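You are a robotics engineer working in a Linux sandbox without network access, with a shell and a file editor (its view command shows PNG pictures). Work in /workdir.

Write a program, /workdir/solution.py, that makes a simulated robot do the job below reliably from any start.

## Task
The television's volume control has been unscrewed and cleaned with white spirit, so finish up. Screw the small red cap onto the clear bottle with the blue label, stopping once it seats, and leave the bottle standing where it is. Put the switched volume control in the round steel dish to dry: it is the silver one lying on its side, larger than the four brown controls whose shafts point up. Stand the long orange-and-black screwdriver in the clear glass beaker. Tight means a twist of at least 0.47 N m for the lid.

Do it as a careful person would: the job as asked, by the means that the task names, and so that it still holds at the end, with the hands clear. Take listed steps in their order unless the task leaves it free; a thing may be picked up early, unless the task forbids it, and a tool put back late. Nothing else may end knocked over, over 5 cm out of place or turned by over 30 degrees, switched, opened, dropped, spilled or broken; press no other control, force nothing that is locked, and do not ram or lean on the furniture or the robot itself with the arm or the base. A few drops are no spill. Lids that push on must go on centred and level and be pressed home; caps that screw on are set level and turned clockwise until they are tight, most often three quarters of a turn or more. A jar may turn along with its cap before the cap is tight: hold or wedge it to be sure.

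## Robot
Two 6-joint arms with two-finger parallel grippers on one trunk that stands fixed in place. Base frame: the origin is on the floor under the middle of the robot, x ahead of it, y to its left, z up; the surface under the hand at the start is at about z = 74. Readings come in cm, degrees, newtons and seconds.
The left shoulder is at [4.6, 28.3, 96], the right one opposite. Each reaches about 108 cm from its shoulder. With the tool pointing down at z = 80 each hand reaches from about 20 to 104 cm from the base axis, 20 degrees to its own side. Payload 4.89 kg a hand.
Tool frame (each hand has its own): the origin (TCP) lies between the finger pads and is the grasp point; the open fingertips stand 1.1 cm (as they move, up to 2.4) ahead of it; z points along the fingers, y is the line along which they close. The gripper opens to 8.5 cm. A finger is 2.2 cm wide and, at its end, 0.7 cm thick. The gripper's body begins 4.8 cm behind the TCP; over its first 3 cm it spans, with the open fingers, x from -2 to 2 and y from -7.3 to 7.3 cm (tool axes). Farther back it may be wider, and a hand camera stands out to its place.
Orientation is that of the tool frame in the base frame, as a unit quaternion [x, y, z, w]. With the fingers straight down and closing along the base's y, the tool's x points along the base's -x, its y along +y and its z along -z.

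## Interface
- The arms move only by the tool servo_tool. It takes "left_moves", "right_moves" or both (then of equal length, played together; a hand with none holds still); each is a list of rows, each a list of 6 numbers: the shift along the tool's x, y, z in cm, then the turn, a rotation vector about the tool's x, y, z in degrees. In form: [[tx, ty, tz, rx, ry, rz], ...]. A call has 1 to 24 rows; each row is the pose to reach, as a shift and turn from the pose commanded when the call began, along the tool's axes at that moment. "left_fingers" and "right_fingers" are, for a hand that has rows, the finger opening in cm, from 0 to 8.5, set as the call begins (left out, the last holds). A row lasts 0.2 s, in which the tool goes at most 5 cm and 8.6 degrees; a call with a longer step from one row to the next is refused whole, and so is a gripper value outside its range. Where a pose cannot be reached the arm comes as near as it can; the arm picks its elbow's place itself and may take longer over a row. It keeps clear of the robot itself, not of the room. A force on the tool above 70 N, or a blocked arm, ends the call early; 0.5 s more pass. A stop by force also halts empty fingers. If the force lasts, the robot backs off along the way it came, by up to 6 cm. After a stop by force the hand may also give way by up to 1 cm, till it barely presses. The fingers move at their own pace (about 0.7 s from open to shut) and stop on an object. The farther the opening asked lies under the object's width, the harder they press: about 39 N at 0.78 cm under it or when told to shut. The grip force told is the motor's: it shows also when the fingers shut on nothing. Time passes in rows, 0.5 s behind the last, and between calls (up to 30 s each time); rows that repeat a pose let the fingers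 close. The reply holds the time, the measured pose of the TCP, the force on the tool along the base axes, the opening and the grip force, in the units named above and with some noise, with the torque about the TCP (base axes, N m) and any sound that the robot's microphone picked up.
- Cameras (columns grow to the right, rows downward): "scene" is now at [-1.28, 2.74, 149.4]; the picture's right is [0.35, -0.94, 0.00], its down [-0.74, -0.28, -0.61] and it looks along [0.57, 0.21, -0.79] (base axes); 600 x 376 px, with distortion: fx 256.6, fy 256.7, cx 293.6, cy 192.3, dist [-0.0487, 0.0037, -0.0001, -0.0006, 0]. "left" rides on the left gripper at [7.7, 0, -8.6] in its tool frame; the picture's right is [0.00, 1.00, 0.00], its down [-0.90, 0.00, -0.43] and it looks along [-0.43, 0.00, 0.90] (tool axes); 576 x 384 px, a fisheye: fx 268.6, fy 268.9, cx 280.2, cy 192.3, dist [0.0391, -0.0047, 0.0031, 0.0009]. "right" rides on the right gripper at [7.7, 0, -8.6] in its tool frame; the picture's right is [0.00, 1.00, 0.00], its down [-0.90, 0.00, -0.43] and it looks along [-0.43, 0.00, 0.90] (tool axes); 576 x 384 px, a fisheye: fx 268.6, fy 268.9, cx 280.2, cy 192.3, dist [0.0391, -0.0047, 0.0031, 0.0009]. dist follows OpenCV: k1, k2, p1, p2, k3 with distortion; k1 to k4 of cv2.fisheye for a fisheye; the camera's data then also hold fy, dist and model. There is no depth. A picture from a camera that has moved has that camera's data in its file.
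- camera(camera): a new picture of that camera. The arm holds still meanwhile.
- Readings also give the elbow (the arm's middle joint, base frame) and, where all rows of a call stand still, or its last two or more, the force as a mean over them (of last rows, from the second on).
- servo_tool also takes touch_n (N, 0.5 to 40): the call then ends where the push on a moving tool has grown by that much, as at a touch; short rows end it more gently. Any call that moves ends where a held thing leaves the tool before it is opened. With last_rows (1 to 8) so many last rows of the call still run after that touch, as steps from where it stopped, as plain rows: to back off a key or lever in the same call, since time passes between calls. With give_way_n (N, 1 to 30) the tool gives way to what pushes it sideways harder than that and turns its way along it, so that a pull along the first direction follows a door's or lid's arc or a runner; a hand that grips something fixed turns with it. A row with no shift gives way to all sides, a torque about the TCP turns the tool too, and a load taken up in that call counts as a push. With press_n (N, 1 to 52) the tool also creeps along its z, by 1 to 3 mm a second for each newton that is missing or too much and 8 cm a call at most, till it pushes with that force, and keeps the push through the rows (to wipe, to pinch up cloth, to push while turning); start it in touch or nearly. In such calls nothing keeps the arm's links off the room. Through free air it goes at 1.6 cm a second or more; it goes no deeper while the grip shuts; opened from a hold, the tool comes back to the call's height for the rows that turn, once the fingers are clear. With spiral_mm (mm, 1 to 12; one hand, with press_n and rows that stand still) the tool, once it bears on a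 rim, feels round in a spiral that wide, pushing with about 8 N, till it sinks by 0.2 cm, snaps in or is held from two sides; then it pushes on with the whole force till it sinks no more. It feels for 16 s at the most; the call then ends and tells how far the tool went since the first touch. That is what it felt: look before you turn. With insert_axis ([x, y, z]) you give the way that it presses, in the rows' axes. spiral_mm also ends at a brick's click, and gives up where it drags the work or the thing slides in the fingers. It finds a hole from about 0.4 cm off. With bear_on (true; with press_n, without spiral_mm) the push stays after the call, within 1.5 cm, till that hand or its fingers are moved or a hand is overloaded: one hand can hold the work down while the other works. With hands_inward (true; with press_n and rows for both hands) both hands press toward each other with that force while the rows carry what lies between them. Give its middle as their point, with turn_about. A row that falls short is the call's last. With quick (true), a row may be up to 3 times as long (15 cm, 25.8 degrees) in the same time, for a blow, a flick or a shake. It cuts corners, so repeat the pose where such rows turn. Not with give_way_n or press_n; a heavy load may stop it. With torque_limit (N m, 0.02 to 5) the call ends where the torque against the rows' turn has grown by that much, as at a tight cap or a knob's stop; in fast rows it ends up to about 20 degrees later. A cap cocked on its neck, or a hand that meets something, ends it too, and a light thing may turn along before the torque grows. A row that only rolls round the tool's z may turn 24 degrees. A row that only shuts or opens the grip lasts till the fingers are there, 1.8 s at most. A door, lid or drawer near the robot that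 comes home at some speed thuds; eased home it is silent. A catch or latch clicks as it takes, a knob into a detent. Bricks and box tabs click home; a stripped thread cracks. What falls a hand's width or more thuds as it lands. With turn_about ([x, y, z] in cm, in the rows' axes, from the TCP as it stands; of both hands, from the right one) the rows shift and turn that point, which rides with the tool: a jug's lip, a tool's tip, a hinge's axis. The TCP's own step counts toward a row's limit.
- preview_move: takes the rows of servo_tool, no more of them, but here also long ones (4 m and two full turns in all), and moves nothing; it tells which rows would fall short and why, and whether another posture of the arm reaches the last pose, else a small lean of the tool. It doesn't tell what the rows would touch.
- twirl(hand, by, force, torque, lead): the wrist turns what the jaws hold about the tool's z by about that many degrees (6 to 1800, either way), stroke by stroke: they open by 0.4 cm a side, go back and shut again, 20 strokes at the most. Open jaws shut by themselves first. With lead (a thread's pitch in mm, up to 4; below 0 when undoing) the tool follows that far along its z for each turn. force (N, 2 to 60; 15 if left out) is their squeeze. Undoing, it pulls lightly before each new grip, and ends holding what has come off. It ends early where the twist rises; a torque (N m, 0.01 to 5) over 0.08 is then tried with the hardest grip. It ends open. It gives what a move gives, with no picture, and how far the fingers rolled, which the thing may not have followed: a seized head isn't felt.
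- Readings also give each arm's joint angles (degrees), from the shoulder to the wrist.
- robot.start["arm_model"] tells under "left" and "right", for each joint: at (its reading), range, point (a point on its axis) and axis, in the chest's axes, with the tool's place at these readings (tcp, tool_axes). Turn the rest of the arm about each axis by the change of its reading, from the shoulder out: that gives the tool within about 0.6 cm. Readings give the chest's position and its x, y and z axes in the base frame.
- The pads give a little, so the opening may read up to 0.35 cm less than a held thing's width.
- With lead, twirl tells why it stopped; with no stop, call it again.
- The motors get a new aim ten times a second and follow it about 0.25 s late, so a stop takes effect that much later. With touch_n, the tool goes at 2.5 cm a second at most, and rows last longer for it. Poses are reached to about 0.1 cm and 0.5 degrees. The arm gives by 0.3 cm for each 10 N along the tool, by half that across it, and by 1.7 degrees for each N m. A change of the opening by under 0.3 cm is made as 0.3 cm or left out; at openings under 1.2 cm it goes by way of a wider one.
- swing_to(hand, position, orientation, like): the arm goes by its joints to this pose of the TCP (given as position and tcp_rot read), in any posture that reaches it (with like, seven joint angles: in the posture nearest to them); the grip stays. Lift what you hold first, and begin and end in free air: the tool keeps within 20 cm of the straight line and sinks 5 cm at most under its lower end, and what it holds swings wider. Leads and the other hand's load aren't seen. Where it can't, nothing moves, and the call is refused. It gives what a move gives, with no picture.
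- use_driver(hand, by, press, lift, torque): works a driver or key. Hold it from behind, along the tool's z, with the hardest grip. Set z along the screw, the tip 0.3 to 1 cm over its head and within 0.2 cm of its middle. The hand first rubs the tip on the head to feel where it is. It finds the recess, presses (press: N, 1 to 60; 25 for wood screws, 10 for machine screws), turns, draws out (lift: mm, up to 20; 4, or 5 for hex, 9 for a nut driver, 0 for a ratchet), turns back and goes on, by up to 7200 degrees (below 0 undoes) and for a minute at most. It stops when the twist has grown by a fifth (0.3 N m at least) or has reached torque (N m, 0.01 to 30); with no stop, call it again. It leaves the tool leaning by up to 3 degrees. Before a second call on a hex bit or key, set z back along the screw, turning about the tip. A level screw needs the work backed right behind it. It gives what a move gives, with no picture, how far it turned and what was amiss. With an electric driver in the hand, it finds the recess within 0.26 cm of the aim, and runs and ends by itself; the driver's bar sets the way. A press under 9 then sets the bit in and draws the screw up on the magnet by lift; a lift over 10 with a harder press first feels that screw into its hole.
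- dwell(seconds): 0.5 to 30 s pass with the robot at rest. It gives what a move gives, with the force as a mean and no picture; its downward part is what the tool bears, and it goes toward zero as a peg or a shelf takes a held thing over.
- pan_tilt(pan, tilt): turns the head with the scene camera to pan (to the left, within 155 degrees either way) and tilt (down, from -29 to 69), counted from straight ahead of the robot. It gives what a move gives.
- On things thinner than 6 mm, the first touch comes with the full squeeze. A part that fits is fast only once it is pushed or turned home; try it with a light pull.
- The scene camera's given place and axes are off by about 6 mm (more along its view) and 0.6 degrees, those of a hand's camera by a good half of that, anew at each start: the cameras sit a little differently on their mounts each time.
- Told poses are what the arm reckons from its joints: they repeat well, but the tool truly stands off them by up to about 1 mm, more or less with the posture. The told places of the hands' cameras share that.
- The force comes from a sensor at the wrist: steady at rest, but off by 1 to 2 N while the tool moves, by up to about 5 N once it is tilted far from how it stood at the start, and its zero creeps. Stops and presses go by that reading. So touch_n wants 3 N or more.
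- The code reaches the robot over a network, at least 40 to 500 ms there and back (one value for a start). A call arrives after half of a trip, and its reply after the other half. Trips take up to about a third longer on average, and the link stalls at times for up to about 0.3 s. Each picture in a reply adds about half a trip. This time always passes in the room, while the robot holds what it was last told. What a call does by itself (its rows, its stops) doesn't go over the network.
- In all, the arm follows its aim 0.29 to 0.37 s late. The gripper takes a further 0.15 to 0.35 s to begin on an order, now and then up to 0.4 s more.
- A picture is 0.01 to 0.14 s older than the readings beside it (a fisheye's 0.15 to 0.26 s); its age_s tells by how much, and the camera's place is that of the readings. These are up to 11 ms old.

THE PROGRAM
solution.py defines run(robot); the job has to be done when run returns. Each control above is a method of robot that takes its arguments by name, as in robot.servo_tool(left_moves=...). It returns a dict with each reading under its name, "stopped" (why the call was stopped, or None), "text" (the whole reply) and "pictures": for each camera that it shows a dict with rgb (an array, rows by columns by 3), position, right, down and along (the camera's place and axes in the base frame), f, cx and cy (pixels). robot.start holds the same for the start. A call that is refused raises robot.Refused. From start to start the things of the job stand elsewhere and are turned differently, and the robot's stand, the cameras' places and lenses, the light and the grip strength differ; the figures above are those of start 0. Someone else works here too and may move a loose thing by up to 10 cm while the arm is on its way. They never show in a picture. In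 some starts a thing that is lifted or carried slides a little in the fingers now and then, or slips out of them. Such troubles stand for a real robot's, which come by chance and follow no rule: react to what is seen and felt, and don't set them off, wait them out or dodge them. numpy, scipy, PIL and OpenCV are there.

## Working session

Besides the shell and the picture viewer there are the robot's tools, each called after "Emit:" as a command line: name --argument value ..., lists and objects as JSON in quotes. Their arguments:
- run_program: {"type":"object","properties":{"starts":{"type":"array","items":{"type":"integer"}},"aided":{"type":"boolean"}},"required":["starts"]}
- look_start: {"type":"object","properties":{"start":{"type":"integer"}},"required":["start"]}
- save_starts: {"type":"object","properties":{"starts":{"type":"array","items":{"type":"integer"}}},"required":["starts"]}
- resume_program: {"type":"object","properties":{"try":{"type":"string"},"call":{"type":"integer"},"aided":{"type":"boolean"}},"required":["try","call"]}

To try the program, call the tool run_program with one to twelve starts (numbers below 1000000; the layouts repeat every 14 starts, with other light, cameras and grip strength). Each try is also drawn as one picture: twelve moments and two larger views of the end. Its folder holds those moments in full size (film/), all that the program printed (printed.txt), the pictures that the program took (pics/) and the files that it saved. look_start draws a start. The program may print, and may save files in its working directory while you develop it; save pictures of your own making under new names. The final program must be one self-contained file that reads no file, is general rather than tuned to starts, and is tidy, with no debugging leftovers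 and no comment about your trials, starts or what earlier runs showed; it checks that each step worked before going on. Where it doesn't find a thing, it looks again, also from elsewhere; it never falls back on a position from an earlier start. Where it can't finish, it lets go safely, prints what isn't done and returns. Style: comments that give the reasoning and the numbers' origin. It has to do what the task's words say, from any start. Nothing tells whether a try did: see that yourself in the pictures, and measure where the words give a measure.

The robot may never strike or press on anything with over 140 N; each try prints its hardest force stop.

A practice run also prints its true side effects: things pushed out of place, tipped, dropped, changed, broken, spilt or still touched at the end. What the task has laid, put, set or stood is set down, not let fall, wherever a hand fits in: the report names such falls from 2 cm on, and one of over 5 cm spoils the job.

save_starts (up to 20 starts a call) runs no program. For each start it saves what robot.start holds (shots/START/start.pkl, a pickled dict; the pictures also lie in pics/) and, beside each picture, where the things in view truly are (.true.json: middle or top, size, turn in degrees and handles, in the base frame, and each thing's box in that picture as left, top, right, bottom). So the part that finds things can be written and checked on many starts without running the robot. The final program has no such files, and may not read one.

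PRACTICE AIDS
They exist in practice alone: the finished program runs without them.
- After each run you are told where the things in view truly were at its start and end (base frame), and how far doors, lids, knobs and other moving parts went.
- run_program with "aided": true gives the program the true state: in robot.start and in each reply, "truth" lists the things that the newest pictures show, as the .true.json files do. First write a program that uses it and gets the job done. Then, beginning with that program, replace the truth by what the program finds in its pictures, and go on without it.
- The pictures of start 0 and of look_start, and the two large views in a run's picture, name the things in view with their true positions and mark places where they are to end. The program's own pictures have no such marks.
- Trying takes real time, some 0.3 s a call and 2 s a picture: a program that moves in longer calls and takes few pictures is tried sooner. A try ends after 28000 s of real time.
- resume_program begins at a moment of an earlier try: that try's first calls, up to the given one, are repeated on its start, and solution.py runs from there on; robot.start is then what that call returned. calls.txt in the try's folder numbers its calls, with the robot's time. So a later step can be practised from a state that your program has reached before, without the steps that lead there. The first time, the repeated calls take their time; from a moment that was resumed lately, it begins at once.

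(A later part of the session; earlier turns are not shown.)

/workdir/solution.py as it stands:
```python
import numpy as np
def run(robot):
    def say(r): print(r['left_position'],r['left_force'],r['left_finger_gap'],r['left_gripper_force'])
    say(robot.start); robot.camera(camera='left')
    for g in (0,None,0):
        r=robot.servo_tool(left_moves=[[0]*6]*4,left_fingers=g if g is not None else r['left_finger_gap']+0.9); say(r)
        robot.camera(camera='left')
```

```bash
cd /workdir/dev; wc -l p_*.py; cat build.sh
```

```text
  240 p_arm.py
  278 p_find.py
  110 p_head.py
  555 p_job.py
  154 p_plan.py
  208 p_view.py
 1545 total
#!/bin/bash
cd /workdir/dev
if [ "$1" = dev ]; then cat p_head.py p_arm.py p_view.py p_find.py p_plan.py p_job.py d_log.py $2 > ../solution.py
else cat p_head.py p_arm.py p_view.py p_find.py p_plan.py p_job.py | grep -v '^ *LOG\.append' > ../solution.py; fi
python -m pyflakes ../solution.py 2>/dev/null || python -c "import ast;ast.parse(open('/workdir/solution.py').read())"
```

```bash
cd /workdir/dev; cat p_head.py p_arm.py
```

```text
from functools import cached_property
from itertools import product

import cv2
import numpy as np
from scipy import ndimage
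from scipy.optimize import least_squares
from scipy.spatial.distance import cdist
from scipy.spatial.transform import Rotation

# Lengths are in cm, angles in degrees, places in the base frame.
TABLE = 74.0
UP = np.array([0.0, 0.0, 1.0])

CAP_RADIUS, CAP_HEIGHT = 1.72, 2.2
BOTTLE_RADIUS, BOTTLE_TOP = 3.8, TABLE + 24.3
DISH_RADIUS, DISH_TOP = 7.3, TABLE + 4.2
BEAKER_RADIUS, BEAKER_TOP = 3.45, TABLE + 9.3
RING_RADIUS, RING = 1.75, TABLE + 22.2
CAP_SEAT = TABLE + 22.5
DISH_FLOOR, BEAKER_FLOOR = TABLE + 1.4, TABLE + 0.3
HOVER = 10.5
STROKE, TIGHT = 70, 0.62
OPENING = {"cap": 5.5, "control": 6.5, "screwdriver": 5.5}
WIDTH = {"cap": (3.15, 3.75), "control": (1.8, 6.2), "screwdriver": (3.0, 3.6)}
SURVEY = {"right": [(54, -28, 104, 0, -22), (68, -44, 108, 0, 0), (68, -12, 108, 0, 0), (90, -22, 108, 5, 10)],
          "left": [(56, 16, 104, 0, -22), (63, 29, 108, 0, 0), (80, 4, 108, -10, 0), (94, 20, 106, -10, 15)]}
DRIVER_TIP, DRIVER_SLOPE = 15.9, 4.3


class Trouble(Exception):
    """A step did not work out; the text says what was seen or felt."""


def unit(v):
    v = np.asarray(v, float)
    return v / np.maximum(np.linalg.norm(v, axis=-1, keepdims=True), 1e-9)


def level(heading):
    """The level unit vector with this heading."""
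    a = np.radians(heading)
    return np.stack([np.cos(a), np.sin(a), np.zeros_like(a)], -1)


def bearing(v):
    return np.degrees(np.arctan2(v[..., 1], v[..., 0]))


def wrap(angle):
    return (angle + 180.0) % 360.0 - 180.0


def at_height(place, z):
    return np.array([place[0], place[1], z])


def apart(a, b):
    """Level distance between two places."""
    return float(np.hypot(a[0] - b[0], a[1] - b[1]))



# ---------------------------------------------------------------- the things
# A thing's state is [x, y, z, yaw, pitch]: its middle and the direction of its own x axis.
# Its shape is a list of convex parts, each a cloud of points; sizes are from close pictures.

def lathe(profile, y=0.0):
    """A part that is round about the x axis, from its (x, radius) pairs."""
    return np.array([(x, y + r * c, r * s) for x, r in profile for c, s, _ in level(np.arange(0, 360, 12))])


# The cap's x runs from its mouth to its top.
CAP = [lathe([(-1.1, CAP_RADIUS), (0.85, CAP_RADIUS), (1.1, 1.5)])]
# The control's x runs along its shaft: two cans, bush and shaft, and beside them switch box and lug board.
CONTROL = [lathe([(-0.15, 1.2), (1.2, 1.2)], 0.35), lathe([(-1.55, 1.0), (-0.15, 1.0)], 0.35),
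           lathe([(1.2, 0.42), (2.0, 0.42)], 0.35), lathe([(2.0, 0.32), (3.85, 0.32)], 0.35),
           np.array(list(product((-2.0, -0.1), (-1.2, -0.3), (-1.15, 0.75)))),
           np.array(list(product((0.85, 1.15), (-1.3, 0), (-0.9, 0.9))))]
# It can rest on its flat side, upside down, on its back or on its round side. For each: the
# pitch, the height of its middle, and how it is tipped besides (a rotation vector, own frame).
CONTROL_RESTS = [(0, 1.2, (0, 0, 0)), (174, 1.15, (-16, 0, 0)), (90, 1.9, (0, 0, 13)), (0, 1.55, (-90, 0, 0))]
# The screwdriver's x runs from the middle of its handle to its tip.
SCREWDRIVER = [lathe([(-4.6, 0.5), (-4.35, 1.1), (-3.8, 1.5), (-3, 1.63), (0, 1.6), (1.5, 1.52),
                      (2.5, 1.38), (3.4, 1.15)]),
               lathe([(3.4, 1.13), (4.9, 1.3), (5.4, 1.13), (5.8, 0.55)]),
               lathe([(5.8, 0.3), (15.2, 0.3), (DRIVER_TIP, 0.12)])]
SHAPES = {"cap": CAP, "control": CONTROL, "screwdriver": SCREWDRIVER}
# Balls [x, y, z, radius] that cover the things that get carried.
BALLS = {"cap": np.array([(0, 0, 0, 1.9)]), "control": np.array([(-0.3, 0, 0, 2.1), (2.8, 0.3, 0, 1.1)]),
         "screwdriver": np.array([(x, 0, 0, 1.7) for x in np.arange(-3, 4.6, 1.5)]
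                                 + [(x, 0, 0, 0.6) for x in np.arange(6.5, DRIVER_TIP)])}


def placed(points, state):
    """Points of a thing's own frame in the base frame."""
    pitch, side = np.radians(state[4]), level(state[3] + 90)
    along = level(state[3]) * np.cos(pitch) + UP * np.sin(pitch)
    return state[:3] + np.asarray(points, float) @ np.array([along, side, np.cross(along, side)])


def underside(name, state):
    """The height of a thing's lowest point."""
    return placed(np.vstack(SHAPES[name]), state)[:, 2].min()


def resting(name, place, yaw, pitch):
    """The state of a thing that rests on this place."""
    state = np.array([*place[:3], yaw, pitch], float)
    return raised(state, place[2] - underside(name, state))


# ---------------------------------------------------------------- the arms
# A pose is [x, y, z, heading, lean]. The fingers always close along a level
# line; they point down at lean 0 and swing up toward the heading as it grows.

def pose_at(place, heading, lean):
    return np.array([*place, heading, lean], float)


def tool_axes(pose):
    """The tool's x, y and z as columns, for one pose or an array of them."""
    pose = np.asarray(pose, float)
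    ahead, side = level(pose[..., 3]), level(pose[..., 3] + 90)
    lean = np.radians(pose[..., 4])[..., None]
    z = ahead * np.sin(lean) - UP * np.cos(lean)
    return np.stack([np.cross(side, z), side, z], -1)


def shifted(pose, by):
    return pose + np.array([*by, 0.0, 0.0])


def raised(pose, by):
    return shifted(pose, by * UP)


def backed(pose, distance):
    """The pose drawn back along its fingers."""
    return shifted(pose, -distance * tool_axes(pose)[:, 2])


def swung(pose, about, angle):
    """The pose turned anticlockwise about the upright line through a place."""
    arm = Rotation.from_rotvec(angle * UP, degrees=True).apply(pose[:3] - about[:3])
    return pose_at(about[:3] + arm, pose[3] + angle, pose[4])


def between(waypoints, step, turn=7.0):
    """The waypoints joined by straight rows, without the first pose."""
    rows = []
    for a, b in zip(waypoints[:-1], waypoints[1:]):
        d = b - a
        n = int(np.ceil(max(np.linalg.norm(d[:3]) / step, np.hypot(*d[3:]) / turn, 1)))
        rows += [a + d * (i + 1) / n for i in range(n)]
    return np.array(rows)


def fingertip(gap):
    """How far the tips stand ahead of the TCP: 1.1 cm open, 2.4 cm shut."""
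    return np.interp(gap, [0, 2, 3.5, 5, 6.5, 7.5, 8.5], [2.4, 2.4, 2.3, 2.1, 1.8, 1.5, 1.1])


def hand_balls(gap):
    """Balls [x, y, z, radius] in the tool frame that cover the hand and its camera."""
    tip, y = fingertip(gap), gap / 2
    balls = [(0, 0, -7, 2.6), (0, 0, -12, 4.2), (0, 0, -16, 4.2), (0, 0, -20, 4.2),
             (0, 0, -24, 4.6), (0, 0, -27.5, 4.4), (8.2, 0, -9.6, 2.1), (5.3, 0, -11, 1.6),
             (-4.6, 0, -9.9, 2.4)]
    for s in (1, -1):
        balls += [(x, s * (y + 0.4), tip - z, 0.55) for x in (-0.65, 0.65) for z in (0.5, 1.7, 2.9)]
        balls += [(0, s * (y + 1.4), tip - 4.8, 1.7), (0, s * (4.4 + 0.15 * gap), tip - 8.7, 2.0),
                  (0, s * 3.0, -7.5, 2.2)]
    return np.array(balls, float)


class Held:
    """A thing in the fingers: its state at one pose of the hand, from which the others follow."""

    def __init__(self, name, state, pose):
        self.name, self.state, self.pose, self.source = name, state, pose, pose

    @property
    def aligned(self):
        """1 if the thing's x points along the hand's heading, -1 if against it."""
        return np.cos(np.radians(self.state[3] - self.pose[3]))

    def local(self, points):
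        """Points of the thing's own frame in the tool frame."""
        return (placed(points, self.state) - self.pose[:3]) @ tool_axes(self.pose)

    @property
    def balls(self):
        return np.column_stack([self.local(BALLS[self.name][:, :3]), BALLS[self.name][:, 3]])

    def state_at(self, pose):
        heading, lean = (pose - self.pose)[3:]
        middle = pose[:3] + tool_axes(pose) @ self.local([0, 0, 0])
        return np.array([*middle, self.state[3] + heading, self.state[4] + self.aligned * lean])

    def pose_for(self, x, place, heading, pitch):
        """The hand's pose that gives the thing this pitch and puts the point x of its axis at that place."""
        pose = pose_at(place[:3], heading, self.pose[4] + np.sign(self.aligned) * (pitch - self.state[4]))
        return shifted(pose, -tool_axes(pose) @ self.local([x, 0, 0]))


class Arm:
    """One arm: where it is, what it can reach, and its moves."""

    def __init__(self, job, side):
        self.job, self.side = job, side
        self.held = self.mount = self.way_out = None
        start = job.robot.start
        model = start["arm_model"][side]
        chest = np.array(start["chest axes"])
        self.base, _, _, elbow, wrist, on_link, _ = model["point"] @ chest + start["chest position"]
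        across, along = model["axis"][1] @ chest, model["tool_axes"][2] @ chest
        tcp = model["tcp"] @ chest + start["chest position"]
        self.hand = (tcp - on_link) @ along
        centre = tcp - self.hand * along

        def flat(v):
            return np.linalg.norm(v - across * (v @ across))

        self.upper, self.fore = flat(elbow - self.base), flat(wrist - elbow)
        self.link, self.offset = flat(centre - wrist), (centre - self.base) @ across
        self.home = pose_at((45, np.sign(self.base[1]) * 32, TABLE + 38), 0, 0)

    @property
    def other(self):
        return self.job.left if self is self.job.right else self.job.right

    def read(self, name):
        return np.array(self.job.reading[f"{self.side}_{name}"], float)

    @property
    def gap(self):
        return float(self.read("finger_gap"))

    @property
    def load(self):
        return self.held.balls if self.held else np.zeros((0, 4))

    @property
    def frame(self):
        return self.read("position"), Rotation.from_quat(self.read("tcp_rot")).as_matrix()

    @property
    def pose(self):
        place, axes = self.frame
        heading = bearing(axes[:, 1]) - 90
        lean = np.degrees(np.arctan2(axes[:, 2] @ level(heading), -axes[2, 2]))
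        return self.unwound(pose_at(place, heading, lean))

    def facing(self, place):
        """The heading of the arm's plane when its wrist is over this place."""
        d = np.asarray(place)[..., :2] - self.base[:2]
        reach = np.maximum(np.linalg.norm(d, axis=-1), 20)
        return bearing(d) - np.degrees(np.arcsin(self.offset / reach))

    def unwound(self, pose):
        """The same pose with the heading that the last joint reaches without a full turn."""
        middle = self.facing(pose[:3] - self.hand * tool_axes(pose)[:, 2])
        return pose_at(pose[:3], middle + wrap(pose[3] - middle), pose[4])

    def solve(self, poses, gap, load):
        """Closed-form posture (elbow up) for each pose: whether it is comfortably
        within reach, and balls that cover load, hand, wrist and forearm."""
        poses = np.atleast_2d(poses)
        axes = tool_axes(poses)
        x, z = axes[..., 0], axes[..., 2]
        centre = poses[:, :3] - self.hand * z
        plane = self.facing(centre)
        ahead, across = level(plane), level(plane + 90)
        link = unit(np.cross(z, across))
        wrist = centre - self.link * link - self.offset * across
        out, up = ((wrist - self.base) * ahead).sum(1), wrist[:, 2] - self.base[2]
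        span = np.hypot(out, up)
        cos_bend = (span ** 2 - self.upper ** 2 - self.fore ** 2) / (2 * self.upper * self.fore)
        bend = np.arccos(np.clip(cos_bend, -1, 1))
        rise = np.arctan2(up, out) + np.arctan2(self.fore * np.sin(bend),
                                                self.upper + self.fore * np.cos(bend))
        elbow = self.base + self.upper * (ahead * np.cos(rise)[:, None] + UP * np.sin(rise)[:, None])
        roll = np.degrees(np.arccos(np.clip(-(x * link).sum(1), -1, 1)))
        # Stay off the stretched and the folded elbow, the wrist's singularity
        # and the last joint's stop at 175 degrees.
        good = ((bend > np.radians(12)) & (bend < np.radians(150)) & (roll < 168)
                & (np.abs((z * across).sum(1)) < 0.9))
        local = np.vstack([hand_balls(gap), load])
        links = ([(centre - t * self.link * link, 4.6) for t in (0.5, 1.0, 1.15)]
                 + [(wrist + t * self.offset * across, 4.8) for t in (0.5, 0.0, -0.2)]
                 + [(wrist + t * (elbow - wrist), 5.0) for t in np.linspace(0.15, 1, 6)])
        places = np.concatenate([poses[:, None, :3] + np.einsum("nij,kj->nki", axes, local[:, :3]),
                                 np.stack([place for place, _ in links], 1)], 1)
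        return good, places, np.append(local[:, 3], [radius for _, radius in links])

    def send(self, rows, fingers=None, **options):
        """One servo call; the rows are relative to the tool."""
        if fingers is not None:
            options[f"{self.side}_fingers"] = float(np.clip(fingers, 0, 8.5))
        options[f"{self.side}_moves"] = np.round(rows, 3).tolist()
        self.job.reading = self.job.robot.servo_tool(**options)
        return self.job.reading["stopped"]

    def follow(self, poses, **options):
        """Goes through the poses. Tells whether a touch or twist that was asked for ended
        the move; any other stop, and a thing lost from the fingers, is a trouble."""
        for first in range(0, len(poses), 24):
            part = np.array(poses[first:first + 24])
            place, axes = self.frame
            turns = Rotation.from_matrix(axes.T @ tool_axes(part)).as_rotvec(degrees=True)
            stopped = self.send(np.hstack([(part[:, :3] - place) @ axes, turns]), **options)
            if self.held and self.gap < 1.5:
                raise Trouble(f"the {self.held.name} slipped out of the fingers")
            if stopped and "asked" in stopped:
                return True
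            if stopped:
                raise Trouble(f"the {self.side} arm stopped: {stopped}")
            if np.linalg.norm(self.frame[0] - part[-1, :3]) > 2:
                raise Trouble(f"the {self.side} arm fell short of its goal")
        return False

    def line(self, goal, step=1.5, **options):
        return self.follow(between([self.pose, self.unwound(goal)], step), **options)

    def align(self, goal):
        """A straight move, corrected till the hand is within half a millimetre."""
        for _ in range(3):
            self.line(goal)
            if np.linalg.norm(self.pose[:3] - goal[:3]) < 0.05:
                break

    def enter(self, goal, step=1.0, touch_n=6):
        """Goes in among the things, feeling its way, and notes the way back. Tells whether it touched."""
        self.way_out = self.pose if self.way_out is None else self.way_out
        return self.line(goal, step, touch_n=touch_n)

    def leave(self):
        if self.way_out is not None:
            goal, self.way_out = self.way_out, None
            self.line(goal)

    def fingers(self, gap):
        self.send(np.zeros((4, 6)), fingers=gap)

    def picture(self):
        # A picture is up to 0.26 s older than its readings, so the hand rests first.
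        self.job.reading = self.job.robot.dwell(seconds=0.5)
        picture = self.job.robot.camera(camera=self.side)["pictures"][self.side]
        return View(picture, self.frame, self.gap, np.zeros(6) if self.mount is None else self.mount)
```

```bash
cd /workdir/dev; cat p_view.py p_find.py
```

```text
# ---------------------------------------------------------------- pictures

class View:
    """A hand camera's picture. `mount` corrects the told place and axes of the
    camera: a shift (cm) and a turn (degrees), both along the camera's own axes."""

    def __init__(self, picture, frame, gap, mount=(0, 0, 0, 0, 0, 0)):
        self.picture, self.frame, self.gap = picture, frame, gap
        told = Rotation.from_matrix(np.array([picture[k] for k in ("right", "down", "along")]).T)
        self.place = np.array(picture["position"]) + told.apply(mount[:3])
        self.axes = (told * Rotation.from_rotvec(mount[3:], degrees=True)).as_matrix()
        self.focal = np.array([picture["f"], picture["fy"]])
        self.centre = np.array([picture["cx"], picture["cy"]])

    def bend(self, angle):
        """The fisheye's radial factor."""
        return np.polyval([*self.picture["dist"][::-1], 1.0], angle * angle)

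    def project(self, points):
        q = (np.asarray(points, float) - self.place) @ self.axes
        r = np.maximum(np.hypot(q[..., 0], q[..., 1]), 1e-9)
        angle = np.minimum(np.arctan2(r, q[..., 2]), 1.6)
        return q[..., :2] * (angle * self.bend(angle) / r)[..., None] * self.focal + self.centre

    def sample(self, image, points):
        return pick(image, self.project(points))

    def scale(self, place):
        """Pixels per cm at that place."""
        return self.focal[0] / np.linalg.norm(place[:3] - self.place)

    @cached_property
    def seen(self):
        """1 where the picture shows the room, 0 on the hand itself and outside the lens."""
        seen = np.zeros(self.picture["rgb"].shape[:2], np.uint8)
        cv2.circle(seen, np.int32(self.centre), int(1.12 * self.focal[0]), 1, -1)
        seen[:2], seen[-2:], seen[:, :2], seen[:, -2:] = 0, 0, 0, 0
        tip, y = fingertip(self.gap), self.gap / 2
        finger = [(y - 0.05, tip + 0.1), (y + 0.85, tip + 0.1), (y + 1.6, tip - 4.5), (y - 0.05, tip - 4.5)]
        link = [(y + 0.3, tip - 3.4), (y + 2.3, tip - 3.6), (6.0 + 0.2 * self.gap, -6.5), (0.8, -6.5)]
        palm = [(0, -4.7), (3.2, -4.7), (3.2, -7), (0, -7)]
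        for corners, width in ((finger, 1.15), (link, 1.7), (palm, 1.0)):
            for side in (1, -1):
                local = np.array([(x, side * v, z) for v, z in corners for x in (-width, width)])
                pixels = self.project(self.frame[0] + local @ self.frame[1].T)
                cv2.fillConvexPoly(seen, cv2.convexHull(np.int32(pixels)), 0)
        return seen.astype(np.float32)

    @cached_property
    def rgb(self):
        """Colours scaled so that the bench, the largest bright grey area, is about 1."""
        rgb = self.picture["rgb"].astype(np.float32)
        soft = cv2.blur(rgb, (5, 5))[::3, ::3].reshape(-1, 3)
        low, high = soft.min(1), soft.max(1)
        grey = soft[(high - low < 0.3 * high) & (low > 0.6 * np.percentile(low, 97))]
        return rgb / np.maximum(np.median(grey if len(grey) else soft, axis=0), 1).astype(np.float32)

    @cached_property
    def soft(self):
        return cv2.GaussianBlur(self.rgb, (0, 0), 0.8)

    @cached_property
    def light(self):
        return self.soft.mean(2)

    @cached_property
    def redness(self):
        """Grows evenly with the share of pure red in a pixel; about 0 for grey, wood and brass."""
        r, g, b = cv2.split(self.soft)
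        return np.minimum(r - g, r - 2 * g + b)

    @cached_property
    def not_red(self):
        return -self.redness

    @cached_property
    def red(self):
        """1 on the cap (redness 0.5 to 0.75 of its red), 0 on orange and wood (up to 0.25)."""
        return ramp(self.redness / (self.soft[..., 0] + 0.15), 0.2, 0.42)

    @cached_property
    def orange(self):
        r, g, b = cv2.split(self.soft)
        hue = (g - b) / np.maximum(r - b, 0.05)
        return ramp((r - b) / (r + 0.2), 0.33, 0.5) * ramp(hue, 0.08, 0.18) * ramp(hue, 0.6, 0.45)

    @cached_property
    def blue(self):
        r, g, b = cv2.split(self.soft)
        return ramp((b - np.maximum(r, g)) / (b + 0.15), 0.1, 0.3)

    @cached_property
    def edges(self):
        return edge_field(self.rgb)

    @cached_property
    def bare(self):
        """1 on bare bench: grey, smooth, and part of a large such area."""
        smooth = cv2.GaussianBlur(np.log(self.light + 0.1), (0, 0), 0.8)
        steep = np.hypot(*np.gradient(smooth)) > 0.03
        grey = np.ptp(cv2.blur(self.soft, (3, 3)), axis=2) < 0.14 * self.light
        plain = ndimage.binary_opening(grey & ~steep & (self.light > 0.55) & (self.seen > 0), iterations=1)
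        labels, _ = ndimage.label(plain)
        return (plain & (np.bincount(labels.ravel()) > 2500)[labels]).astype(np.float32)


def ramp(value, zero, one):
    return np.clip((value - zero) / (one - zero), 0, 1)


def pick(image, pixels):
    """The image's values at these pixels (any shape), 0 outside it."""
    flat = pixels.reshape(-1, 2).astype(np.float32)
    if not len(flat):
        return np.zeros(pixels.shape[:-1] + image.shape[2:])
    rows = np.resize(flat, (-(-len(flat) // 1024), 1024, 2))
    got = cv2.remap(np.asarray(image, np.float32), rows, None, cv2.INTER_LINEAR)
    return got.reshape(-1, *image.shape[2:])[:len(flat)].reshape(pixels.shape[:-1] + image.shape[2:])


def doubled(normals):
    """Directions with their angle doubled, so that opposite ones are the same."""
    x, y = normals[..., 0], normals[..., 1]
    return np.stack([x * x - y * y, 2 * x * y], -1)


def edge_field(rgb):
    """At each pixel the doubled direction across the edge there; its length is 1 on
    a clear edge and near 0 on noise and soft shadows (under 3 % a pixel)."""
    smooth = cv2.GaussianBlur(np.log(rgb + 0.15), (0, 0), 1.0)
    slope = np.stack(np.gradient(smooth, axis=(1, 0)), -1)
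    return doubled(slope).mean(2) / ((slope ** 2).sum(3).mean(2)[..., None] + 0.03 ** 2)


def find_edges(image, pixels, normals, reach):
    """For each pixel the offset along its normal to the sharpest change of colour
    (in a grey image: the sharpest rise) within reach, and how sharp that is."""
    offsets = np.arange(-reach - 1, reach + 1.01, 0.25)
    profile = pick(image, pixels[:, None] + offsets[:, None] * normals[:, None])
    slope = ndimage.gaussian_filter1d(profile, 3.0, axis=1, order=1, mode="nearest")[:, 4:-4] * 4
    sharp = np.linalg.norm(slope, axis=2) if slope.ndim == 3 else np.maximum(slope, 0)
    peak = sharp.max(1, keepdims=True)
    near = np.abs(np.arange(sharp.shape[1]) - sharp.argmax(1)[:, None]) <= 5
    weight = np.maximum(sharp - 0.7 * peak, 0) * near + 1e-9
    return (weight * offsets[4:-4]).sum(1) / weight.sum(1), peak[:, 0]


def fit_edges(model, guess, spread, reaches, faint):
    """Moves a model's outline onto the edges of pictures, searching within each
    reach (pixels) in turn. model(values) gives for each picture its image, the outline's
    outward normals and a function from values to its pixels. `spread` says how far each
    value may be from the guess; edges below `faint` are ignored. Gives the values and
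    the share of the outline that then lies on an edge."""
    guess = values = np.array(guess, float)
    spread = np.array(spread, float)
    free = np.eye(len(guess))[spread > 0] * spread
    for reach in reaches:
        marks, weights = [], []
        for image, normals, locate in model(values):
            if len(normals):
                offset, sharp = find_edges(image, locate(values), normals, reach)
                marks.append((locate, locate(values) + offset[:, None] * normals, normals))
                weights.append(ramp(sharp, faint, 2 * faint))
        if not marks:
            return guess, 0.0
        weight, done = np.concatenate(weights), (values - guess)[spread > 0] / spread[spread > 0]

        def misfit(step):
            return np.concatenate([((locate(values + step @ free) - target) * normals).sum(1)
                                   for locate, target, normals in marks])

        step = least_squares(lambda s: np.append(misfit(s) * weight, 0.3 * (done + s)), 0 * done,
                             loss="soft_l1", f_scale=0.2 + 0.08 * reach, max_nfev=20, ftol=1e-4).x
        share = float(np.mean((np.abs(misfit(step)) < 1.0) & (weight > 0)))
        values = values + step @ free
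    return values, share


def calibrate(views):
    """How a hand camera sits on its mount, from where it sees its own open pads."""
    # The four edges of each pad that stand out (tool frame, measured in the pictures),
    # and for each point a second one a little farther along its edge.
    edges = [((1.01, 5.0, 0.26), (1.01, 5.0, 0.81), 4), ((1.01, 4.85, 0.97), (1.01, 4.45, 0.97), 3),
             ((0.6, 4.255, 1.07), (-0.8, 4.255, 1.07), 8), ((-1.28, 4.38, 0.45), (-1.28, 4.38, -2.05), 8)]
    local = np.array([[(a + u * np.subtract(b, a)) * (1, s, 1) for u in (t, t + 0.01 * s)]
                      for s in (1, -1) for a, b, n in edges for t in np.linspace(0, 1, n)])
    last = views[-1]
    points = last.frame[0] + local @ last.frame[1].T
    # The pads stay put while the background changes: the brightest of all shows them best.
    image = np.minimum(np.max([view.rgb.mean(2) for view in views], axis=0), 1.0)

    def project(mount):
        return View(last.picture, last.frame, last.gap, mount).project(points)

    way = unit(np.diff(project(np.zeros(6)), axis=1)[:, 0])
    normals = np.stack([-way[:, 1], way[:, 0]], -1)

    def contrast(mount):
        pixels = project(mount)[:, 0]
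        return np.mean(pick(image, pixels + 2.5 * normals) - pick(image, pixels - 2.5 * normals))

    steps = np.arange(-0.75, 0.76, 0.15)
    rough = max(((x, y, 1.6 * z, 0, 0, 0) for x in steps for y in steps for z in steps), key=contrast)
    # So near the camera a small pan or tilt looks like a shift, and is taken up as one.
    return fit_edges(lambda _: [(image, normals, lambda mount: project(mount)[:, 0])],
                     rough, (0.3, 0.3, 0.3, 0, 0, 0.3), (5, 3, 2), 0.05)


# ---------------------------------------------------------------- finding the things

def outline(view, shape, state):
    """Points of the shape (own frame) on its visible outline, and their normals in the picture."""
    hulls = []
    for part in shape:
        pixels = view.project(placed(part, state))
        corners = cv2.convexHull(pixels.astype(np.float32), returnPoints=False)[:, 0]
        way = np.roll(pixels[corners], -1, axis=0) - pixels[corners]
        hulls.append((part[corners], pixels[corners], way, unit(way[:, ::-1] * (1, -1))))
    points, normals = [], []
    for index, (corners, _, way, outward) in enumerate(hulls):
        length = np.append(0, np.cumsum(np.linalg.norm(way, axis=1)))
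        at = np.interp(np.arange(0, length[-1], max(2.0, length[-1] / 80)), length, np.arange(len(length)))
        edge = at.astype(int) % len(corners)
        along = corners[edge] + (at % 1)[:, None] * (np.roll(corners, -1, axis=0) - corners)[edge]
        pixels = view.project(placed(along, state))
        keep = pick(view.seen, pixels - 2 * outward[edge]) > 0.99
        for _, others, _, facing in hulls[:index] + hulls[index + 1:]:
            keep &= ((pixels[:, None] - others) * facing).sum(2).max(1) > 1.0
        points.append(along[keep])
        normals.append(outward[edge][keep])
    return np.concatenate(points), np.concatenate(normals)


def fit_shape(views, shape, guess, spread, image="rgb"):
    """The state at which the shape's outline fits the pictures best, and the share of it that fits.
    `spread` says how far it may be from the guess: along its yaw, across, up, in yaw and in pitch."""
    guess, basis = np.array(guess, float), np.eye(5)
    basis[:2, :3] = level(guess[3] + np.array([0, 90]))

    def model(change):
        outlines = [(view, *outline(view, shape, guess + change @ basis)) for view in views]
        return [(getattr(view, image), normals,
                 lambda c, view=view, points=points: view.project(placed(points, guess + c @ basis)))
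                for view, points, normals in outlines]

    first = max(3.0, 0.5 * views[0].scale(guess))
    change, share = fit_edges(model, np.zeros(5), spread, (first, max(2.5, first / 2), 2.5, 2), 0.025)
    return guess + change @ basis, share


def edge_match(views, shape, state, shifts=((0, 0, 0),)):
    """How well edges in the pictures run along the shape's outline (1 at best), for each shift."""
    matches = [np.zeros((len(shifts), 0))]
    for view in views:
        points, normals = outline(view, shape, state)
        found = view.sample(view.edges, placed(points, state) + np.array(shifts)[:, None])
        matches.append((found * doubled(normals)).sum(2))
    matches = np.concatenate(matches, 1)
    # A few points of a mostly hidden outline prove little.
    return matches.sum(1) / max(matches.shape[1], 40)


def clearest(views, place, count):
    """The views that show this place best: unhidden, near and from above."""
    around = place[:3] + 2.5 * level(np.arange(0, 360, 45))
    worth = [view.sample(view.seen, around).mean() ** 3 * view.scale(place) * unit(view.place - place[:3])[2]
             for view in views]
    return [views[i] for i in np.argsort(worth)[::-1][:count] if worth[i] >= 0.5 * max(worth)]


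class Sheet:
    """A part of the bench as seen straight from above, put together from several views."""

    def __init__(self, middle, half, step):
        self.step, self.low = step, np.subtract(middle[:2], half)
        high = np.add(middle[:2], half)
        self.xy = np.stack(np.meshgrid(*(np.arange(a, b, step) for a, b in zip(self.low, high)),
                                       indexing="ij"), -1)
        self.allowed = np.ones(self.xy.shape[:2], bool)

    def at(self, z):
        return np.dstack([self.xy, np.full(self.xy.shape[:2], z)])

    def layers(self, views, z):
        """For each view its pixels of the plane at this height, and their weight: steep views count most."""
        points = self.at(z)
        for view in views:
            pixels = view.project(points)
            yield view, pixels, pick(view.seen, pixels) * unit(view.place - points)[..., 2].clip(0) ** 4

    def means(self, views, z, *names):
        sums, total = 0, 0.001
        for view, pixels, weight in self.layers(views, z):
            sums = sums + weight * np.array([pick(getattr(view, name), pixels) for name in names])
            total = total + weight
        return sums / total

    def most(self, views, z, name):
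        return np.max([view.sample(getattr(view, name), self.at(z)) for view in views], axis=0)

    def spots(self, outer):
        steps = np.arange(-round(outer / self.step), round(outer / self.step) + 1) * self.step
        return np.stack(np.meshgrid(steps, steps), -1)

    def round_mean(self, image, inner, outer):
        """The mean over a ring about each place."""
        radius = np.linalg.norm(self.spots(outer), axis=-1)
        kernel = ((radius >= inner) & (radius <= outer)).astype(np.float32)
        return cv2.filter2D(image, -1, kernel / kernel.sum())

    def alone(self, views, z, inner, outer):
        """How much of a ring about each place is bare bench, of what is in view of it."""
        bare, seen = (self.round_mean(self.most(views, z, name), inner, outer) for name in ("bare", "seen"))
        return bare / np.maximum(seen, 0.5)

    def peaks(self, score, least, count):
        """The best allowed places, at least 2 cm apart."""
        top = self.allowed & (score >= least) & (score == ndimage.maximum_filter(score, int(4 / self.step)))
        places = []
        for place in self.xy[top][np.argsort(-score[top])]:
            if all(apart(place, other) > 2 for other in places) and len(places) < count:
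                places.append(place)
        return places

    def pick(self, image, points):
        return pick(image, ((points[..., :2] - self.low) / self.step)[..., ::-1])


def rim_score(views, sheet, radius, top):
    """For each place how well edges run along a level rim of this radius and height about it."""
    field, total = 0, 0.001
    for view, pixels, weight in sheet.layers(views, top):
        weight = cv2.erode(weight, np.ones((5, 5)))
        field, total = field + weight[..., None] * edge_field(pick(view.rgb, pixels)), total + weight
    spots = sheet.spots(radius + 0.6)
    ring = np.exp(-0.5 * ((np.linalg.norm(spots, axis=-1) - radius) / 0.16) ** 2)
    kernel = doubled(unit(spots)) * (ring / ring.sum())[..., None]
    votes = sum(cv2.filter2D(field[..., i] / total, -1, kernel[..., i]) for i in (0, 1))
    # The hand may hide up to half of the rim.
    return votes / np.maximum(cv2.filter2D(1 - 0.001 / total, -1, ring / ring.sum()), 0.5)


def find_dish(views, sheet):
    """A rim of the dish's size; it scores over 0.55, chance edges under 0.4."""
    score = rim_score(views, sheet, DISH_RADIUS, DISH_TOP)
    LOG.append([round(float(sheet.pick(score, p)), 2) for p in sheet.peaks(score, 0, 2)])
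    return next((np.array([*place, DISH_TOP, 0, 90]) for place in sheet.peaks(score, 0.45, 1)), None)


def find_beaker(views, sheet):
    """Of the glass only the rim shows well; it scores over 0.55."""
    score = rim_score(views, sheet, BEAKER_RADIUS, BEAKER_TOP)
    if len(views) > 1:
        # From afar, round things among the clutter score as much, but they are dark inside.
        score *= ramp(sheet.round_mean(sheet.means(views, BEAKER_TOP, "light")[0], 0, 3), 0.4, 0.85)
    LOG.append([round(float(sheet.pick(score, p)), 2) for p in sheet.peaks(score, 0, 2)])
    return next((np.array([*place, BEAKER_TOP, 0, 90]) for place in sheet.peaks(score, 0.47, 1)), None)


def band_colour(view, image, middles, radius, heights):
    """For upright round bands about these middles: the image's mean on the side that
    faces the camera, and how much of that side is in view."""
    toward = bearing(view.place[:2] - middles)[..., None] + np.linspace(-80, 80, 17)
    points = np.dstack([middles, np.zeros(middles.shape[:2])])[:, :, None] + radius * level(toward)
    pixels = view.project(points[..., None, :] + np.outer(heights, UP))
    seen = pick(view.seen, pixels)
    return (pick(image, pixels) * seen).mean((2, 3)), seen.mean((2, 3))


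def find_bottle(views, sheet):
    """The label's blue top edge and, above it, the red ring that the cap has left on the neck."""
    every = max(1, round(0.6 / sheet.step))
    middles, score = sheet.xy[::every, ::every], 1.0
    for name, radius, height in (("blue", BOTTLE_RADIUS, TABLE + 13.2), ("red", RING_RADIUS, RING)):
        found = [band_colour(view, cv2.GaussianBlur(getattr(view, name), (0, 0), 1.5), middles, radius, [height])
                 for view in views]
        colour, seen = np.sum(found, axis=0)
        score = score * np.sqrt(np.maximum(colour, 0) / (seen + 0.3))
    best = np.unravel_index(score.argmax(), score.shape)
    LOG.append([round(float(a), 2) for a in (score[best], score[np.linalg.norm(middles - middles[best], axis=-1) > 4].max())])
    return np.array([*middles[best], BOTTLE_TOP, 0, 90]) if score[best] > 0.15 else None


def find_neck(view, near):
    """The bottle's exact place from a close view of its red ring."""
    for half, step, image in ((2.5, 0.1, view.red), (0.25, 0.015, view.redness)):
        middles = Sheet(near, half, step).xy
        score, _ = band_colour(view, image, middles, RING_RADIUS, RING + np.array([-0.12, 0, 0.12]))
        near = middles[np.unravel_index(score.argmax(), score.shape)]
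        LOG.append(round(float(score.max()), 2))
        if image is view.red and score.max() < 0.45:
            return None
    return np.array([*near, BOTTLE_TOP, 0, 90])


def find_cap(views, sheet, floor=TABLE):
    """The cap on end or on its side."""
    red, = sheet.means(views, floor + 1.4, "red")
    for place in sheet.peaks(sheet.round_mean(red, 0, 1.8), 0.4, 3):
        best = clearest(views, at_height(place, floor + 1), 2)
        guesses = [((*place, floor + CAP_HEIGHT / 2, 0, 90), (1, 1, 0, 0, 0))]
        guesses += [((*place, floor + CAP_RADIUS, yaw, 0), (1, 1, 0, 45, 0)) for yaw in range(0, 360, 45)]
        fits = []
        for guess, spread in guesses:
            fits.append(fit_shape(best, CAP, guess, spread, "not_red"))
            if fits[0][1] > 0.9:
                break
        state, share = max(fits, key=lambda fit: fit[1])
        LOG.append([round(fits[0][1], 2), round(max([f[1] for f in fits[1:]], default=0), 2)])
        if share > 0.55:
            return state
    return None


def find_screwdriver(views, sheet):
    """Orange neck, black grip and orange butt in a row, with light bench on both sides."""
    orange, light = sheet.means(views, TABLE + 1.8, "orange", "light")
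    options = []
    for neck in sheet.peaks(sheet.round_mean(orange, 0, 1.0) - sheet.round_mean(orange, 2.2, 3), 0.15, 10):
        for yaw in range(0, 360, 5):
            state = np.array([*(neck - 4.5 * level(yaw)[:2]), TABLE + 1.5, yaw, -DRIVER_SLOPE])

            def mean(image, xs, ys):
                return sheet.pick(image, placed(list(product(xs, ys, [0])), state)).mean()

            beside = np.mean([mean(light, (-2, 0, 2), [y]) for y in (-2.9, 2.9)])
            dark = np.clip(beside - mean(light, (-1.8, 0, 1.8), (-0.6, 0.6)), 0, 1)
            options.append((dark * mean(orange, (-4, -3.5), (-0.9, 0, 0.9)), state))
    options.sort(key=lambda option: -option[0])
    if not options or options[0][0] < 0.1:
        LOG.append(options[0][0] if options else None)
        return None
    # Neck and butt look alike: the shaft's outline tells which end is which.
    state = options[0][1]
    turned = np.array([*placed([0.8, 0, 0], state)[:2], state[2], state[3] + 180, state[4]])
    best = clearest(views, state, 2)
    fits = [fit_shape(best, SCREWDRIVER, guess + (0, 0, 0, turn, 0), (1, 1, 0, 8, 0))[0]
            for guess in (state, turned) for turn in (-3, 0, 3)]
    matches = [edge_match(best, SCREWDRIVER, fit)[0] for fit in fits]
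    LOG.append([round(float(a), 2) for a in (options[0][0], max([o[0] for o in options if apart(o[1], state) > 4], default=0), max(matches[:3]), max(matches[3:]))])
    return fits[np.argmax(matches)] if max(matches) > 0.5 else None


def match_control(views, place, reach):
    """The control's best fit, in any of its rests, within reach of this place on a floor; and its edge match."""
    steps = np.arange(-reach, reach + 0.01, 0.15 + 0.03 * reach)
    shifts = np.array([(x, y, 0, 0, 0) for x, y in product(steps, steps) if np.hypot(x, y) <= reach])
    fits = []
    for pitch, height, tipped in CONTROL_RESTS:
        shape = [Rotation.from_rotvec(tipped, degrees=True).apply(part) for part in CONTROL]
        states = np.array([(*place + height * UP, yaw, pitch) for yaw in range(0, 360, 12)])
        matches = np.array([edge_match(views, shape, state, shifts[:, :3]) for state in states])
        state, _ = fit_shape(views, shape, states[matches.max(1).argmax()] + shifts[matches.max(0).argmax()],
                             (0.3, 0.3, 0, 6, 0))
        fits.append((state, edge_match(views, shape, state)[0]))
    LOG.append(np.round([f[1] for f in fits], 2))
    return max(fits, key=lambda fit: fit[1])


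def rank_controls(views, sheet):
    """Lumps of the control's size, as (worth, match, state), the likeliest first: the control
    has its outline, shaft and all, and lies by itself, while the brown ones stand in a bunch."""
    z = TABLE + 1.2
    red, orange = sheet.means(views, z, "red", "orange")
    solid = sheet.most(views, z, "seen") - sheet.most(views, z, "bare") - red - orange
    lump = sheet.round_mean(solid, 0, 1.7) * sheet.alone(views, z, 3.2, 4.7)
    options = []
    for place in sheet.peaks(lump, 0.4, 6):
        place = at_height(place, TABLE)
        state, match = match_control(clearest(views, place, 2), place, 1.2)
        options.append((match * sheet.pick(lump, state) ** 3, match, state))
    options.sort(key=lambda option: -option[0])
    LOG.append([(round(float(o[0]), 2), round(float(o[1]), 2)) for o in options[:2]])
    return options


def find_control(views, sheet):
    """For a sheet that leaves out the clutter and the other things."""
    return next((state for worth, match, state in rank_controls(views, sheet)
                 if worth > 0.06 and match > 0.25), None)


FINDERS = {"bottle": find_bottle, "dish": find_dish, "beaker": find_beaker, "cap": find_cap,
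           "screwdriver": find_screwdriver, "control": find_control}
```

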